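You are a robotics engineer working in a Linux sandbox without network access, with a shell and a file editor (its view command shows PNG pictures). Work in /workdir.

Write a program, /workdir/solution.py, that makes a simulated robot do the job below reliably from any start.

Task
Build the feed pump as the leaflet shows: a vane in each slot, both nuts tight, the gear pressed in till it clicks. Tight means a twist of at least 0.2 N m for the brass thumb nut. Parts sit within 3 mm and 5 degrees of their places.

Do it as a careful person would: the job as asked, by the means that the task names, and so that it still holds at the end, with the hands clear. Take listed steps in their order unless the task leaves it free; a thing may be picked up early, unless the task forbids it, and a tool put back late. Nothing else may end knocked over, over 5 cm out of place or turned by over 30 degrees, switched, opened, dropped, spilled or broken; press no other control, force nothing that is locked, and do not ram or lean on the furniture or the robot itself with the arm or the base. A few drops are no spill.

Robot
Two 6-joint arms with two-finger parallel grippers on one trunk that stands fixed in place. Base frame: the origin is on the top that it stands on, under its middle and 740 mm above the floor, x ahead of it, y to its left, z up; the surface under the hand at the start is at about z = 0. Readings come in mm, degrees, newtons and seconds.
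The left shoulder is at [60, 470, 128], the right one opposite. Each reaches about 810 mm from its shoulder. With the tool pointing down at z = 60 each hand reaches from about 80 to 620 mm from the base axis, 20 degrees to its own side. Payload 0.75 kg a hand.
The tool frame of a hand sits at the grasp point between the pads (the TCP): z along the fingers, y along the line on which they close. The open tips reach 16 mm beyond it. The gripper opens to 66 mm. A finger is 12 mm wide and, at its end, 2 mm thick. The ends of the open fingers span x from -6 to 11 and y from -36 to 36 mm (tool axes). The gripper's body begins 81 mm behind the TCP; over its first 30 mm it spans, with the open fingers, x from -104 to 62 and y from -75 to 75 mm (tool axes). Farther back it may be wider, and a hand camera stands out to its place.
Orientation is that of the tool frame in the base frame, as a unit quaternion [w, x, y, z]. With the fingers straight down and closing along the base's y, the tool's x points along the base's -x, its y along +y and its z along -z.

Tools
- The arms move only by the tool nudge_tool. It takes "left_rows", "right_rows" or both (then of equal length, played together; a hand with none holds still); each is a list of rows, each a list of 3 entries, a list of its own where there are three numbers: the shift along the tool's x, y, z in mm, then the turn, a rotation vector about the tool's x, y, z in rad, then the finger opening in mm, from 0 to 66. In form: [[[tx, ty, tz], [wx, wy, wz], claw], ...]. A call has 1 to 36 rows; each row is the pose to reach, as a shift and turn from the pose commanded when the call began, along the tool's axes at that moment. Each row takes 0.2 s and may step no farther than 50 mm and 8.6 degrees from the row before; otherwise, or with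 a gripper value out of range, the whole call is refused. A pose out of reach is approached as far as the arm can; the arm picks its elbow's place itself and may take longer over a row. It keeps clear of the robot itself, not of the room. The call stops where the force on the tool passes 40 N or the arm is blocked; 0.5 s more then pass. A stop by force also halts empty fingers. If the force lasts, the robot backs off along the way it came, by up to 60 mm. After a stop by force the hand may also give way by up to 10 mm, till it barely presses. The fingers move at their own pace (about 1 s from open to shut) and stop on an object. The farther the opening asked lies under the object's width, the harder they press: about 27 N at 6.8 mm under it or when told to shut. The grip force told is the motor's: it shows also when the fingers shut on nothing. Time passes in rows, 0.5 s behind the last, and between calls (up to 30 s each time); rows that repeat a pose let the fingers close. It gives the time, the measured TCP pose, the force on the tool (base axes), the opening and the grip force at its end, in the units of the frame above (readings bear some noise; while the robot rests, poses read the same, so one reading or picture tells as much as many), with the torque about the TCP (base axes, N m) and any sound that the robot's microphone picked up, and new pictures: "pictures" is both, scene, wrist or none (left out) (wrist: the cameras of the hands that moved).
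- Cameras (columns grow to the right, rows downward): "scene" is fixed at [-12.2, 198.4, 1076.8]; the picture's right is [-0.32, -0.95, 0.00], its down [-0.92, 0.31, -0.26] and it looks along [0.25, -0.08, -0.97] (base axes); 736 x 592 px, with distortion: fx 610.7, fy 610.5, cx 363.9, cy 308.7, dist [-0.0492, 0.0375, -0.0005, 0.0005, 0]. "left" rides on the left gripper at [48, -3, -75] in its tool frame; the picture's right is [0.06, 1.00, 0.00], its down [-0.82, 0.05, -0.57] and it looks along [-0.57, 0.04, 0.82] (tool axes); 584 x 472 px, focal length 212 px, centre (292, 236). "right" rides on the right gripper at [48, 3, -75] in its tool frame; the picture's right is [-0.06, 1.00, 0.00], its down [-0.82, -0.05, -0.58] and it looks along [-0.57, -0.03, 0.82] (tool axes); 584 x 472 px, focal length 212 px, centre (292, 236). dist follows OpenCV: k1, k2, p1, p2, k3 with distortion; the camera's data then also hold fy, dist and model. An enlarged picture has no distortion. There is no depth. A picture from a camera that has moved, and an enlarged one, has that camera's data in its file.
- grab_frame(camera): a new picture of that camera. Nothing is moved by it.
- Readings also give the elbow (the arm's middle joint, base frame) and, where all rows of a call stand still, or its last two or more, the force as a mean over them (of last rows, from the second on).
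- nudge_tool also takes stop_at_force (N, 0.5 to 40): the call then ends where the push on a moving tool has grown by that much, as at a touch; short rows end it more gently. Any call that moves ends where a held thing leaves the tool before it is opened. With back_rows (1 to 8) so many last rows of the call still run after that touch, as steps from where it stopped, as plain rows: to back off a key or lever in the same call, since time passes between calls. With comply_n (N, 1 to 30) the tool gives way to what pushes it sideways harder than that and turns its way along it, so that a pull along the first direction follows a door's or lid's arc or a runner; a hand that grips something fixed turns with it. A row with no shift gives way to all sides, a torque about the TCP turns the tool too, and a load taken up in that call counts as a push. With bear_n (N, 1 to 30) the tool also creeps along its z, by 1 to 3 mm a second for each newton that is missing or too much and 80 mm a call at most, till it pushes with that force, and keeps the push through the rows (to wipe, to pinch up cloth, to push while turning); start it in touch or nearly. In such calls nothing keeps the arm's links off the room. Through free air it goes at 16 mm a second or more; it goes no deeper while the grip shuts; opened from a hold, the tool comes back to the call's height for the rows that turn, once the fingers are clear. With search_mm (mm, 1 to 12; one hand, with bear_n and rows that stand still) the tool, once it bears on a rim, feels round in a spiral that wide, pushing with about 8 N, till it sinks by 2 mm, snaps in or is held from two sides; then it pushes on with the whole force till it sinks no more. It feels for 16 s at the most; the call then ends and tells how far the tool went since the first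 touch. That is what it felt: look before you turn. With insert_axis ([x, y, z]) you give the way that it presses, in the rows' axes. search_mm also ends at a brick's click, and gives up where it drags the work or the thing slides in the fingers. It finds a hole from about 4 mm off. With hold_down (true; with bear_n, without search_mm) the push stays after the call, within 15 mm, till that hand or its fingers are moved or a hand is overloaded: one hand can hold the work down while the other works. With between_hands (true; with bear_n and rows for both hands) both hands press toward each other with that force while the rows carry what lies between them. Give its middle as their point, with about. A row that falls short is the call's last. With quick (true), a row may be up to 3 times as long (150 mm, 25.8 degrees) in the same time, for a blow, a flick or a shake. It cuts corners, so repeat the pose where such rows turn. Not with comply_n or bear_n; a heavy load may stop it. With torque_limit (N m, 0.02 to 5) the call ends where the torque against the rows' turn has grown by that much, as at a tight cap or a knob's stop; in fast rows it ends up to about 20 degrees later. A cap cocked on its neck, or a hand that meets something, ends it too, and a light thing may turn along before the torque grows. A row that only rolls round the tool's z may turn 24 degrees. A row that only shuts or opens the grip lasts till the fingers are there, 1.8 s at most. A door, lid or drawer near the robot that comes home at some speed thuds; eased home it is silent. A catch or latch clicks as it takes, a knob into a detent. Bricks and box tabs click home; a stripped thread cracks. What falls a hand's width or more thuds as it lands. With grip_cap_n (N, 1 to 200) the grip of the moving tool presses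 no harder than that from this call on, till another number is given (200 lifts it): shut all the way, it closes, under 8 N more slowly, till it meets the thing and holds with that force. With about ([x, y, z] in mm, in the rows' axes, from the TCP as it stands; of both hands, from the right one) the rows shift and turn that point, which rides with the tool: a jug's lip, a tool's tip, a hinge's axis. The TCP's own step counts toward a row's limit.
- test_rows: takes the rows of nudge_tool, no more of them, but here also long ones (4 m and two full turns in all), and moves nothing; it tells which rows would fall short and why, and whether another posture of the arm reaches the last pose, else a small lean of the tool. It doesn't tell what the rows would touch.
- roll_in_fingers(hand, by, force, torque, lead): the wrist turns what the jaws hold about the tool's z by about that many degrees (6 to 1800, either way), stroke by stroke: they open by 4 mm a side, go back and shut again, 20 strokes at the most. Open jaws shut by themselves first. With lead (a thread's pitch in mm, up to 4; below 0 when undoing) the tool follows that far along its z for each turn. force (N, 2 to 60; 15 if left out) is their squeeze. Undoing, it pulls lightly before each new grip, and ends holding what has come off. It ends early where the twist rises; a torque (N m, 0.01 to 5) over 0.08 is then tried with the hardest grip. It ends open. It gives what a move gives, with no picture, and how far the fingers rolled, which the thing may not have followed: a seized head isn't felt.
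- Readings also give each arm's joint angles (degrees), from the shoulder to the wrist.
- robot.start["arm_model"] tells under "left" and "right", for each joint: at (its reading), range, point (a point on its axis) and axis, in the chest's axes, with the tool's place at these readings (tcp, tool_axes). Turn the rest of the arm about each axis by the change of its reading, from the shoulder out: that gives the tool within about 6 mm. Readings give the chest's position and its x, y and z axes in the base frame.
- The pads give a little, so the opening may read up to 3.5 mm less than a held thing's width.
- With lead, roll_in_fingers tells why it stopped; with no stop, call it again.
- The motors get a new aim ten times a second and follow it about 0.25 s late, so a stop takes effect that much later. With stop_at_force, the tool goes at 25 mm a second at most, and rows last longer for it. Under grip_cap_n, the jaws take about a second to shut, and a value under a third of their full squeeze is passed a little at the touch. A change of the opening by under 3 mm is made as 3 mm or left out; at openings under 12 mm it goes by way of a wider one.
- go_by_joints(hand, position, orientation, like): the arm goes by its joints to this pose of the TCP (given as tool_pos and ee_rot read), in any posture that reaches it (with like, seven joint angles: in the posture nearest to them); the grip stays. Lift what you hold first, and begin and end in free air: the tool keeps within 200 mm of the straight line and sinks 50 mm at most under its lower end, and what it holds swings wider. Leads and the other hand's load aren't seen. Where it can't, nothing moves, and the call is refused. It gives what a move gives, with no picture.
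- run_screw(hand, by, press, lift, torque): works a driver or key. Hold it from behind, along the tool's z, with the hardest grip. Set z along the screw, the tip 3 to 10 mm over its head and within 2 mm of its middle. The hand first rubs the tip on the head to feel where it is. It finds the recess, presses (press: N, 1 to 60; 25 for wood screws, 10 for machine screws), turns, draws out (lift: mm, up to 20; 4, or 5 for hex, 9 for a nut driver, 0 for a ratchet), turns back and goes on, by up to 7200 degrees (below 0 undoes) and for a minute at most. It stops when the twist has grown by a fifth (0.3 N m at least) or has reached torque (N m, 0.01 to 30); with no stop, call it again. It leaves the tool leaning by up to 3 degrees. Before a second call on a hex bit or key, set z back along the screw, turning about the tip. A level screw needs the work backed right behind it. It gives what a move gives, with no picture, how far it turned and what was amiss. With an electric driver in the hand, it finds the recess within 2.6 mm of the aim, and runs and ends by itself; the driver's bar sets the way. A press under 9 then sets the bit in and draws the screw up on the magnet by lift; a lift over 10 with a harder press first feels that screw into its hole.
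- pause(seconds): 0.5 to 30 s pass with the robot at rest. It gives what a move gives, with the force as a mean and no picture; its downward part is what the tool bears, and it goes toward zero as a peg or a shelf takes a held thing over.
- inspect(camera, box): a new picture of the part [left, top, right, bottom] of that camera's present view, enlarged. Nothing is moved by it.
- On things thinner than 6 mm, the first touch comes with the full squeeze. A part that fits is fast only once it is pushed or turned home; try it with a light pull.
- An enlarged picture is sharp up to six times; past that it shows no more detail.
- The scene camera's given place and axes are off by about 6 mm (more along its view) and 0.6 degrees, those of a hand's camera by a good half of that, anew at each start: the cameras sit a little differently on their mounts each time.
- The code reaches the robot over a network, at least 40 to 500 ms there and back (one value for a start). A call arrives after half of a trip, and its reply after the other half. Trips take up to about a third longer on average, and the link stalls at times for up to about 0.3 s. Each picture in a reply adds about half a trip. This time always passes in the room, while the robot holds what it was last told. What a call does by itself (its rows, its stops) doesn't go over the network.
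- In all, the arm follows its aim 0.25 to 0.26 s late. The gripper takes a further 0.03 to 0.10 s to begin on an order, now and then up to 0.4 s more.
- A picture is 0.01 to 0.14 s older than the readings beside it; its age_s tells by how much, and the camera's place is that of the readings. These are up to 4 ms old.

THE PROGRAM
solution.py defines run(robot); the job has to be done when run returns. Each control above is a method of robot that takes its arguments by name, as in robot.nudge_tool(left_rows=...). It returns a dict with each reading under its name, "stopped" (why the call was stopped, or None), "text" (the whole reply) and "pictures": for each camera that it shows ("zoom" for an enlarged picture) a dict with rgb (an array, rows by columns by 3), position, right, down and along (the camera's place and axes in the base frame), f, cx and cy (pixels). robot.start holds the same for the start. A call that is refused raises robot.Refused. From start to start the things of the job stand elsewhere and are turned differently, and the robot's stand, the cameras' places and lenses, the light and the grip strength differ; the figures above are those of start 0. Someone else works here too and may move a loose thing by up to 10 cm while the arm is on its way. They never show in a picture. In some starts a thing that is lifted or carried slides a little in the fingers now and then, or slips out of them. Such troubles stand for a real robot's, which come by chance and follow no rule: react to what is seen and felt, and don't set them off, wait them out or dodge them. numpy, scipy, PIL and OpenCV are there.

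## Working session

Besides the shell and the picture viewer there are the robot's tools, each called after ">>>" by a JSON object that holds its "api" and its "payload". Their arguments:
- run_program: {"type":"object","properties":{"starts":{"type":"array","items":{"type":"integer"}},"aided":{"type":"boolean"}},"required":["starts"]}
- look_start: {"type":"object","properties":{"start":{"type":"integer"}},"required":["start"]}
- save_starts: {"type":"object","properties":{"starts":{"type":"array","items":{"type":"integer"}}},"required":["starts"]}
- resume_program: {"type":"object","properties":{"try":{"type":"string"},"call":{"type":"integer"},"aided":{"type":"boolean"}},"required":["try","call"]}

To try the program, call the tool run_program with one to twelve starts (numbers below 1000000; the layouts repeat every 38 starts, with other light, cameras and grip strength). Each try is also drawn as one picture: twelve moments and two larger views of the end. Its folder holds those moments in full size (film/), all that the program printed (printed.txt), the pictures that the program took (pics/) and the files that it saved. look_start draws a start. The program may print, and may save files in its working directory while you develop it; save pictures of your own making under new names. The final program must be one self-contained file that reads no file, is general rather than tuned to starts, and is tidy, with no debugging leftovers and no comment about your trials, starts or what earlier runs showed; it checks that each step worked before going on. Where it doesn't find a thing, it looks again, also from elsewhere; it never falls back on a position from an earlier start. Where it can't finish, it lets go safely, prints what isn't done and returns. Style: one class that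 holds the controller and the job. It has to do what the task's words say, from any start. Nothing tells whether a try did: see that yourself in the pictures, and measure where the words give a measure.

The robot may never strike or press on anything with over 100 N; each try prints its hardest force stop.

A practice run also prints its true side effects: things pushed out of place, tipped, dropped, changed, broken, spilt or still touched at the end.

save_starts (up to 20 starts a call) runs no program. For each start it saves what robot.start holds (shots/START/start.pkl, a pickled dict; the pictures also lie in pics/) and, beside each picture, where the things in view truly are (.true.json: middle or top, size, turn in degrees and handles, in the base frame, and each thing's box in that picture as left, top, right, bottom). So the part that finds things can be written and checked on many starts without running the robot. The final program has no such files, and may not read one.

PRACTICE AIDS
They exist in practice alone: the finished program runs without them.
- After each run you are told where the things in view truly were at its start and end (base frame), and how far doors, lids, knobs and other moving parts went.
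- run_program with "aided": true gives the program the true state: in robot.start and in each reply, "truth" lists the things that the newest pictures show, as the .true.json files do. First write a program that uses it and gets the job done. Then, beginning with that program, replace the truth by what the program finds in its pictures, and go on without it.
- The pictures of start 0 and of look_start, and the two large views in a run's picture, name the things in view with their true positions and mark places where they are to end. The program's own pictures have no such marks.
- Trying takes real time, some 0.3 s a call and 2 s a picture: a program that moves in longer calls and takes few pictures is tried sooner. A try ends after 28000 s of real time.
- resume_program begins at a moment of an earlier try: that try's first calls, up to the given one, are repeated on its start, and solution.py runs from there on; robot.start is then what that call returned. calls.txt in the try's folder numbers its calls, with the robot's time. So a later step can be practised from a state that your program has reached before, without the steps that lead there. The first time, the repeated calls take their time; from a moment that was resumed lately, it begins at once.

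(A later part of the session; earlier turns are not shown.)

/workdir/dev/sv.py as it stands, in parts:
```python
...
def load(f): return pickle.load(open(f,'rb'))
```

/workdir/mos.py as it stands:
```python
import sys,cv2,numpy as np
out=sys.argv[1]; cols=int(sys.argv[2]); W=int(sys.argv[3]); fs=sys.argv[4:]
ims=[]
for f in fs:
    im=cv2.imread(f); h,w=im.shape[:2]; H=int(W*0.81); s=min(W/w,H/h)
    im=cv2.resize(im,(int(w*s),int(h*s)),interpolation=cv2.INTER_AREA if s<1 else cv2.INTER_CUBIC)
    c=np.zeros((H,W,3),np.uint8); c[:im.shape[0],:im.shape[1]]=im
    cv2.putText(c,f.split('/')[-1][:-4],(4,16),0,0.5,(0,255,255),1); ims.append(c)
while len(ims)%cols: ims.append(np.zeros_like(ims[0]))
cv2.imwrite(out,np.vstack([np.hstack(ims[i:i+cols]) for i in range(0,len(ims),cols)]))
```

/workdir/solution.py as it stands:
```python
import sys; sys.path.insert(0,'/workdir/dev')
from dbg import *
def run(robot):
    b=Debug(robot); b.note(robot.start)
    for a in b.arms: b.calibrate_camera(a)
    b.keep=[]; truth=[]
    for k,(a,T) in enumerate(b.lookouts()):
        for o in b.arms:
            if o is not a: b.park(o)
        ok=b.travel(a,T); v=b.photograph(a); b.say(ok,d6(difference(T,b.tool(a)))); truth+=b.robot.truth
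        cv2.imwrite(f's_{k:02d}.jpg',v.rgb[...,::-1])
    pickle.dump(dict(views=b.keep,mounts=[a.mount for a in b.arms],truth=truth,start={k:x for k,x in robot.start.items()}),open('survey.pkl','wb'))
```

View /tmp/m.png

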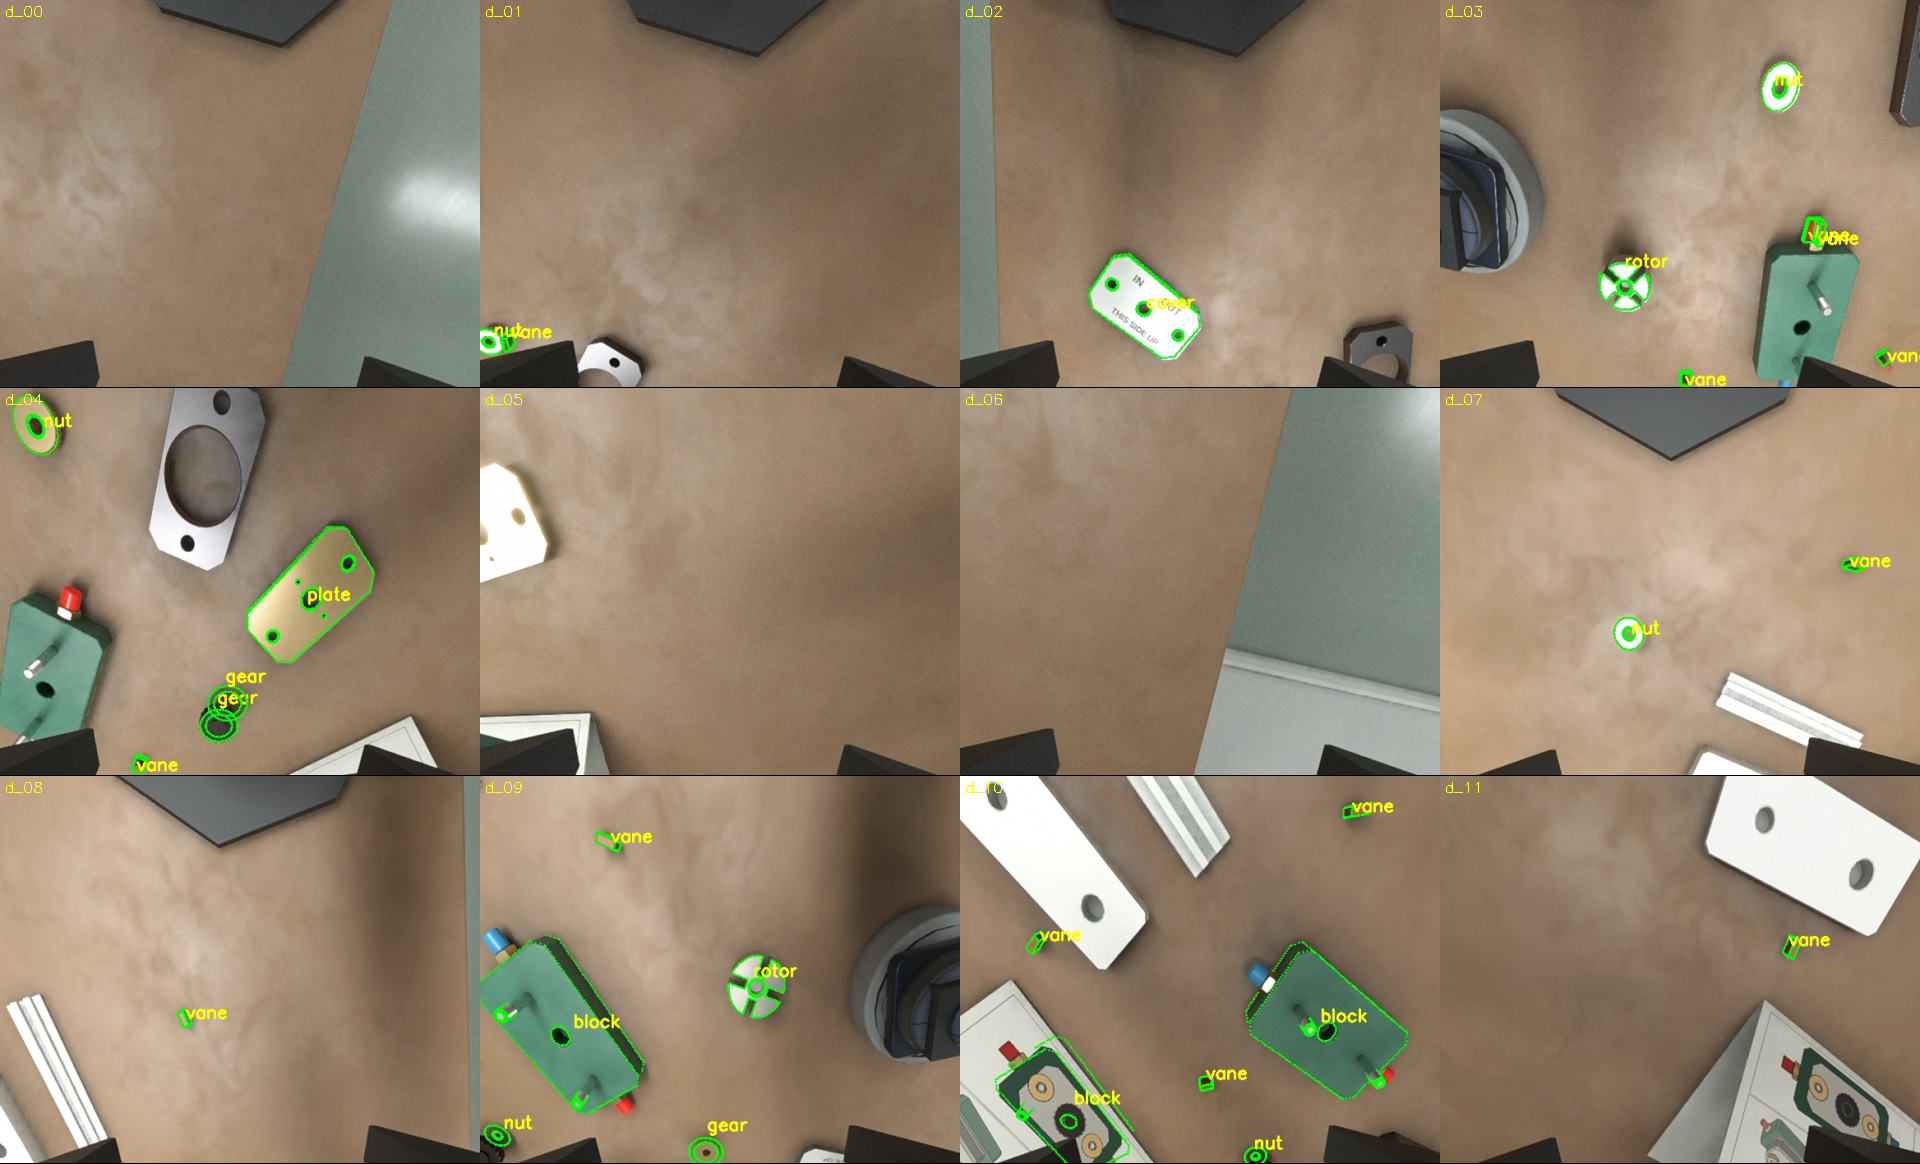

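```bash
cd /workdir; python - <<'E'
import json,glob,collections,numpy as np,pickle
names=collections.defaultdict(list)
for n in range(38):
    seen={}
    for f in glob.glob(f'shots/{n}/pics/*.true.json'):
        d=json.load(open(f)); d=d if isinstance(d,list) else d.get('things',d)
        for t in d: seen[(t['name'],tuple(t['centre']))]=t
    for t in seen.values(): names[t['name']].append((n,*t['centre'],*t['size'],t['yaw'],t['tilt']))
np.set_printoptions(suppress=True,linewidth=200,precision=0)
for k,v in names.items():
    v=np.array(v); print(k,len(v),v[:,1:].min(0),v[:,1:].max(0))
print(np.array(names['leaflet'])[:,[0,1,2,7]].T)
print([ (int(r[0]),r[1:4],r[-1]) for r in names['pump vane'] if r[-1]>10])
D=pickle.load(open('runs/026_start41/survey.pkl','rb')); import cv2; print(cv2.imdecode(D['views'][0]['png'],1).shape,D['views'][0]['f'])
E
python mos.py /tmp/m.png 3 560 runs/026_start41/d_0[789].jpg runs/026_start41/d_1*.jpg runs/026_start41/d_05.jpg
```

```text
feed pump block 38 [  81.  -42.   41.  164.   72.   82. -179.    0.] [404. 495.  41. 164.  72.  82. 180.   0.]
bronze wear plate 38 [ 290.   56.   15.   96.   56.    5. -129.    0.] [459. 447.  15.  96.  56.   5. -62.   0.]
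pump liner 38 [  62.  -58.   10.   96.   56.   20. -180.    0.] [419. 395.  10.  96.  56.  20. 172.   0.]
pump rotor 38 [  55. -325.   20.   42.   42.   39. -167.    0.] [490. 179.  20.  42.  42.  39. 180.   0.]
pump vane 149 [  40. -351.    3.   12.    5.   19. -176.    0.] [483. 355.  10.  12.   5.  19. 176.  90.]
pump cover 38 [  60.  -56.    5.   96.   56.   10. -177.    0.] [361. 536.   5.  96.  56.  10. 168.   0.]
brass thumb nut 76 [  41. -415.    8.   26.   26.   15. -166.    0.] [552. 353.   8.  26.  26.  15. 178.   0.]
drive gear 38 [  27. -380.   21.   35.   35.   42. -177.    0.] [469. 175.  21.  35.  35.  42. 179.   0.]
shaft rack 34 [ 320. -250.   13.  132.   52.   26.  -90.    0.] [370.   0.  13. 132.  52.  26. -90.   0.]
vane rack 34 [ 240. -250.    6.  144.   32.   12.  -93.    0.] [290.   0.   6. 144.  32.  12. -79.   0.]
leaflet 41 [ 519. -650.  133.  420.  193.  265. -107.    0.] [627. 329. 133. 420. 193. 265. -74.   0.]
plate rest 37 [ 290.   56.    6.   80.   48.   12. -129.    0.] [459. 447.   6.  80.  48.  12. -62.   0.]
scrap tray 5 [ 225. -565.   13.  130.  100.   25.  -90.    0.] [ 275. -365.   13.  130.  100.   25.  -90.    0.]
sooty nozzle 1 [ 275. -550.  121.   19.   19.   54.  -90.    0.] [ 275. -550.  121.   19.   19.   54.  -90.    0.]
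new nozzle 1 [ 275. -700.   27.   19.   19.   54.  -90.    0.] [ 275. -700.   27.   19.   19.   54.  -90.    0.]
[[   0.    1.    2.    3.    4.    5.    6.    7.    8.    9.    9.   10.   11.   12.   13.   14.   15.   16.   16.   17.   18.   19.   20.   21.   22.   23.   24.   25.   26.   27.   28.   29.
    30.   31.   32.   32.   33.   34.   35.   36.   37.]
 [ 580.  597.  544.  560.  615.  605.  624.  589.  614.  569.  615.  603.  594.  588.  622.  615.  606.  569.  599.  613.  619.  627.  589.  569.  615.  617.  561.  597.  609.  626.  611.  606.
   594.  582.  519.  569.  543.  606.  569.  609.  594.]
 [ 159.  129.   77.  203.  199.   92.   36.   43. -121. -550.  329.  -47.   58.   47.  -55.  125.    9. -600.  258.  182.  118.   36.  148. -550.   38.  -23.  198.  135.  131.   76.   12.  137.
   -66.   68. -650.  178.  -25.  129.   65.  169.   25.]
 [ -88.  -86.  -98.  -86.  -96.  -92.  -91.  -95.  -97.  -90.  -98. -103.  -92.  -85.  -91.  -74.  -93.  -90.  -91. -100.  -85.  -94.  -80.  -90. -102.  -89.  -93.  -86.  -99.  -92.  -95. -103.
  -100.  -87.  -90.  -93.  -95.  -88.  -89. -107.  -94.]]
[(2, (279.0, -221.0, 3.0), 90), (5, (299.0, -105.0, 3.0), 90)]
(472, 584, 3) 468.3
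```

View /tmp/m.png

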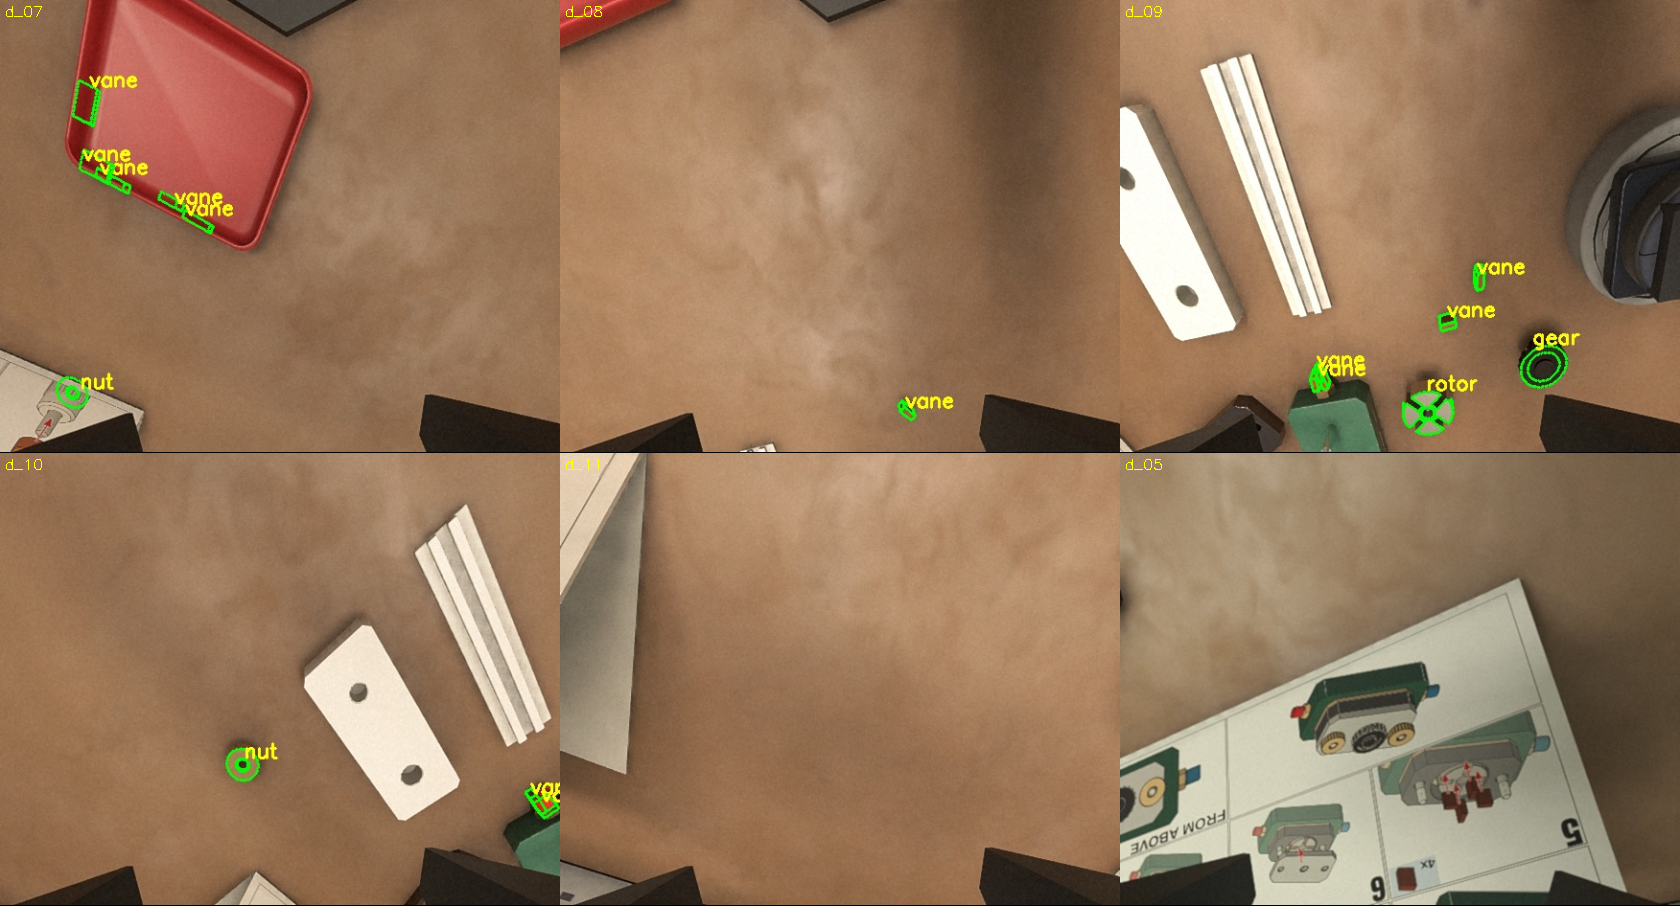

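```bash
cd /workdir; grep -h "HEARD\|STOP" runs/*/log.txt | cut -c1-260 | sort | uniq -c | sort -rn | head -30; cat runs/023_start70/solution.py; cat runs/023_start70/log.txt | cut -c1-200 | tail -30; cat runs/021_start70/solution.py
```

```text
      2    STOP roll_in_fingers the twist at the wrist rose to the torque asked for
      2    HEARD heard: thud
      1    STOP roll_in_fingers it turns too hard, or the strokes slip, at about 0.39 N m
      1    STOP nudge_tool stopped in row 9 (left hand): the held thing left the tool; the commanded pose is now the measured one
      1    STOP nudge_tool stopped in row 6 (left hand): the force on the tool passed its limit at 55 N (the readings are from after the stop); the commanded pose is now the measured one
      1    STOP nudge_tool stopped in row 6 (left hand): the force on the tool passed its limit at 52 N (the readings are from after the stop); the commanded pose is now the measured one
      1    STOP nudge_tool stopped in row 6 (left hand): the force on the tool passed its limit at 50 N (the readings are from after the stop); the commanded pose is now the measured one
      1    STOP nudge_tool stopped in row 6 (left hand): the force on the tool passed its limit at 47 N (the readings are from after the stop); the commanded pose is now the measured one
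      1    STOP nudge_tool stopped in row 6 (left hand): the force on the tool passed its limit at 42 N (the readings are from after the stop); the commanded pose is now the measured one
      1    STOP nudge_tool stopped in row 6 (left hand): the force on the tool passed its limit at 40 N (the readings are from after the stop); the commanded pose is now the measured one
      1    STOP nudge_tool stopped in row 5 (left hand): the held thing left the tool; the commanded pose is now the measured one
      1    STOP nudge_tool stopped in row 5 (left hand): the force on the tool passed its limit at 45 N (the readings are from after the stop); the commanded pose is now the measured one
      1    STOP nudge_tool stopped in row 11 (left hand): the held thing left the tool; the commanded pose is now the measured one
      1    HEARD heard: snap
import sys; sys.path.insert(0,'/workdir/dev')
from dbg import *
exec(open('/workdir/dev/exp_stack.py').read().split('def run')[0])
def tail(r): return [l for l in r['text'].split('\n') if not l.startswith(('left_','right_','chest','t:'))], r['left_gripper_width'], r['left_ft_force']
def run(robot):
    b=Debug.resumed(robot,'/workdir/runs/022_start70/cp_gearheld.pkl'); L,R=b.arms; blk=b.get('block'); g=R.held
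    P=np.array([280,45,0]); off=heading(b.tool(R))-heading(b.tool(R)@R.grip); az=b.bearing(R,P)[0]
    goal=lambda z:upright(280,45,z,az+np.pi-off)@inverse(R.grip)
    b.travel(R,goal(10)); b.sight_held(R)
    for z in (3,0,-2): b.glide(R,goal(z),4,free=z>2); b.say('down',z,d6(b.miss(R,goal(z),R.grip[:3,3])[0]),b.reply['right_ft_force'])
    b.set_fingers(R,50); R.held=None; b.put(g,goal(0)@R.grip,3,1); b.travel(R,tool_down((300,-330,250),np.pi))
    pick(b,L,g,[b.bearing(L,P)[0]+np.pi]); b.put(blk,b.place_of(blk),2,2*DEG); cov=b.get('cover'); b.put(cov,b.place_of(cov),2,2*DEG)
    az=b.bearing(L,b.place_of(blk)[:3,3])[0]; off=heading(b.tool(L))-heading(b.tool(L)@L.grip); pt=L.grip[:3,3]
    goal=lambda z:upright(*carry(b.place_of(cov),(-3,0,z-57)),az+np.pi-off)@inverse(L.grip)
    b.travel(L,goal(95)); b.sight_held(L); b.sight(L,blk); b.sight(L,cov)
    b.glide(L,goal(72),8); b.sight(L,cov); b.settle(L,goal(70),pt)
    for z in (64,58,52,48,46,44,42,40,38,36):
        b.glide(L,goal(z),4,free=False); e=d6(b.miss(L,goal(z),pt)[0]); b.say('down',z,e,b.reply['left_ft_force'])
        if e[2]<-2.5: break
    b.true_things('gear','rotor'); b.checkpoint('gearin')
    b.set_fingers(L,50); L.held=None; b.glide(L,raised(b.tool(L),25)); b.true_things('gear'); b.set_fingers(L,0)
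    G=lambda z:tip_pose(carry(b.place_of(cov),(-3,0,z-57)),az+np.pi)
    b.glide(L,G(90),8)
    for z in range(84,62,-2):
        b.glide(L,G(z),4,free=False); b.say('press',z,d6(b.miss(L,G(z),TIP)[0]),tail(b.reply)); b.true_things('gear')
    b.glide(L,G(120),8); b.true_things('gear')
[218 t666] press 84 [ 0.34  1.27 -1.9   0.19 -0.05  0.03] (["left joints allow a turn about the tool's z of: [170.0, -170.0]"], 0.0, [0.2, 0.6, 6.4])
[219 t666]    TRUE gear [88.0, 233.0, 65.0] 117.0 tilt 0 [44.0, 86.0]
[220 t669] press 82 [-0.19  2.03 -3.86  0.41  0.06  0.03] (["left joints allow a turn about the tool's z of: [170.0, -170.0]"], 0.0, [0.7, 0.9, 10.5])
[221 t669]    TRUE gear [88.0, 233.0, 65.0] 117.0 tilt 1 [43.0, 86.0]
   HEARD heard: snap
[222 t672] press 80 [-0.22  2.42 -4.95  0.74  0.09  0.03] (["left joints allow a turn about the tool's z of: [170.0, -170.0]", 'heard: snap'], 0.0, [0.4, 2.1, 14.6])
[223 t672]    TRUE gear [88.0, 233.0, 64.0] 117.0 tilt 1 [42.0, 85.0]
[224 t674] press 78 [-0.24  2.25 -6.95  0.86  0.15  0.  ] (["left joints allow a turn about the tool's z of: [170.0, -170.0]"], 0.0, [0.6, 3.8, 19.0])
[225 t674]    TRUE gear [88.0, 233.0, 64.0] 117.0 tilt 1 [42.0, 85.0]
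[226 t677] press 76 [-0.31  2.45 -8.96  1.15 -0.02  0.  ] (["left joints allow a turn about the tool's z of: [170.0, -170.0]"], 0.0, [0.1, 6.5, 25.2])
[227 t677]    TRUE gear [88.0, 232.0, 64.0] 117.0 tilt 1 [42.0, 85.0]
   STOP nudge_tool stopped in row 5 (left hand): the force on the tool passed its limit at 45 N (the readings are from after the stop); the commanded pose is now the measured one
[228 t680] press 74 [ -0.3    2.57 -11.15   1.31   0.32   0.06] (["left joints allow a turn about the tool's z of: [170.0, -170.0]", 'stops so far: 1, the hardest at 45 N', 'stopped in row 5 (left han
[229 t680]    TRUE gear [88.0, 233.0, 64.0] 117.0 tilt 0 [43.0, 85.0]
   STOP nudge_tool stopped in row 6 (left hand): the force on the tool passed its limit at 42 N (the readings are from after the stop); the commanded pose is now the measured one
[230 t683] press 72 [ -0.48   3.4  -12.97   1.71   0.16   0.06] (["left joints allow a turn about the tool's z of: [170.0, -170.0]", 'stops so far: 2, the hardest at 45 N', 'stopped in row 6 (left han
[231 t683]    TRUE gear [88.0, 233.0, 64.0] 117.0 tilt 0 [43.0, 85.0]
   STOP nudge_tool stopped in row 6 (left hand): the force on the tool passed its limit at 47 N (the readings are from after the stop); the commanded pose is now the measured one
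[232 t686] press 70 [ -0.56   4.37 -15.05   1.99   0.42   0.06] (["left joints allow a turn about the tool's z of: [170.0, -170.0]", 'stops so far: 3, the hardest at 47 N', 'stopped in row 6 (left han
[233 t686]    TRUE gear [88.0, 233.0, 64.0] 116.0 tilt 0 [43.0, 85.0]
   STOP nudge_tool stopped in row 6 (left hand): the force on the tool passed its limit at 50 N (the readings are from after the stop); the commanded pose is now the measured one
[234 t688] press 68 [ -0.75   4.93 -17.12   2.2    0.26   0.07] (["left joints allow a turn about the tool's z of: [170.0, -170.0]", 'stops so far: 4, the hardest at 50 N', 'stopped in row 6 (left han
[235 t688]    TRUE gear [88.0, 233.0, 64.0] 116.0 tilt 0 [43.0, 85.0]
   STOP nudge_tool stopped in row 6 (left hand): the force on the tool passed its limit at 52 N (the readings are from after the stop); the commanded pose is now the measured one
[236 t691] press 66 [ -1.     5.86 -19.03   2.46   0.51   0.06] (["left joints allow a turn about the tool's z of: [170.0, -170.0]", 'stops so far: 5, the hardest at 52 N', 'stopped in row 6 (left han
[237 t691]    TRUE gear [88.0, 233.0, 64.0] 116.0 tilt 0 [43.0, 85.0]
   STOP nudge_tool stopped in row 6 (left hand): the force on the tool passed its limit at 55 N (the readings are from after the stop); the commanded pose is now the measured one
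[238 t694] press 64 [ -0.98   6.53 -21.16   2.76   0.43   0.03] (["left joints allow a turn about the tool's z of: [170.0, -170.0]", 'stops so far: 6, the hardest at 55 N', 'stopped in row 6 (left han
[239 t694]    TRUE gear [88.0, 233.0, 64.0] 116.0 tilt 0 [43.0, 85.0]
[241 t698]    TRUE gear [88.0, 233.0, 64.0] 116.0 tilt 0 [43.0, 85.0]
import sys; sys.path.insert(0,'/workdir/dev')
from dbg import *
def run(robot):
    b=Debug.resumed(robot,'/workdir/runs/020_start70/cp_nutheld.pkl'); L,R=b.arms; blk=b.get('block'); t=L.held
    b.say('grip',L.grip[:3,3])
    P=carry(b.place_of(blk),(37,0,0)); az=b.bearing(L,P)[0]
    off=heading(b.tool(L))-heading(b.tool(L)@L.grip)
    goal=lambda z:upright(*carry(b.place_of(blk),(37,0,z)),az+np.pi-off)@inverse(L.grip)
    b.travel(L,goal(100)); b.sight_held(L); b.sight(L,blk); b.sight(L,b.get('cover')); pt=L.grip[:3,3]
    b.glide(L,goal(86),8); b.sight(L,blk); b.settle(L,goal(85),pt)
    for z in (81,79,77,75,73):
        b.glide(L,goal(z),4,free=False); e=d6(b.miss(L,goal(z),pt)[0]); b.say('down',z,e,b.reply['left_ft_force'])
        if e[2]<-2.5: break
    b.snap(L,'on',b.surroundings(blk,b.place_of(blk),0)); b.true_things('nut'); b.checkpoint('nuton')
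    for k in range(5):
        r=b.note(b.robot.roll_in_fingers(hand='left',by=360,force=15,torque=.3,lead=1.25)); b.say(r['text'].replace('\n',' | ')[:900]); b.say(carry(b.tool(L),pt),L.joints/DEG); b.true_things('nut')
        b.snap(L,f'r{k}',b.surroundings(t,goal(75)@L.grip,25))
```

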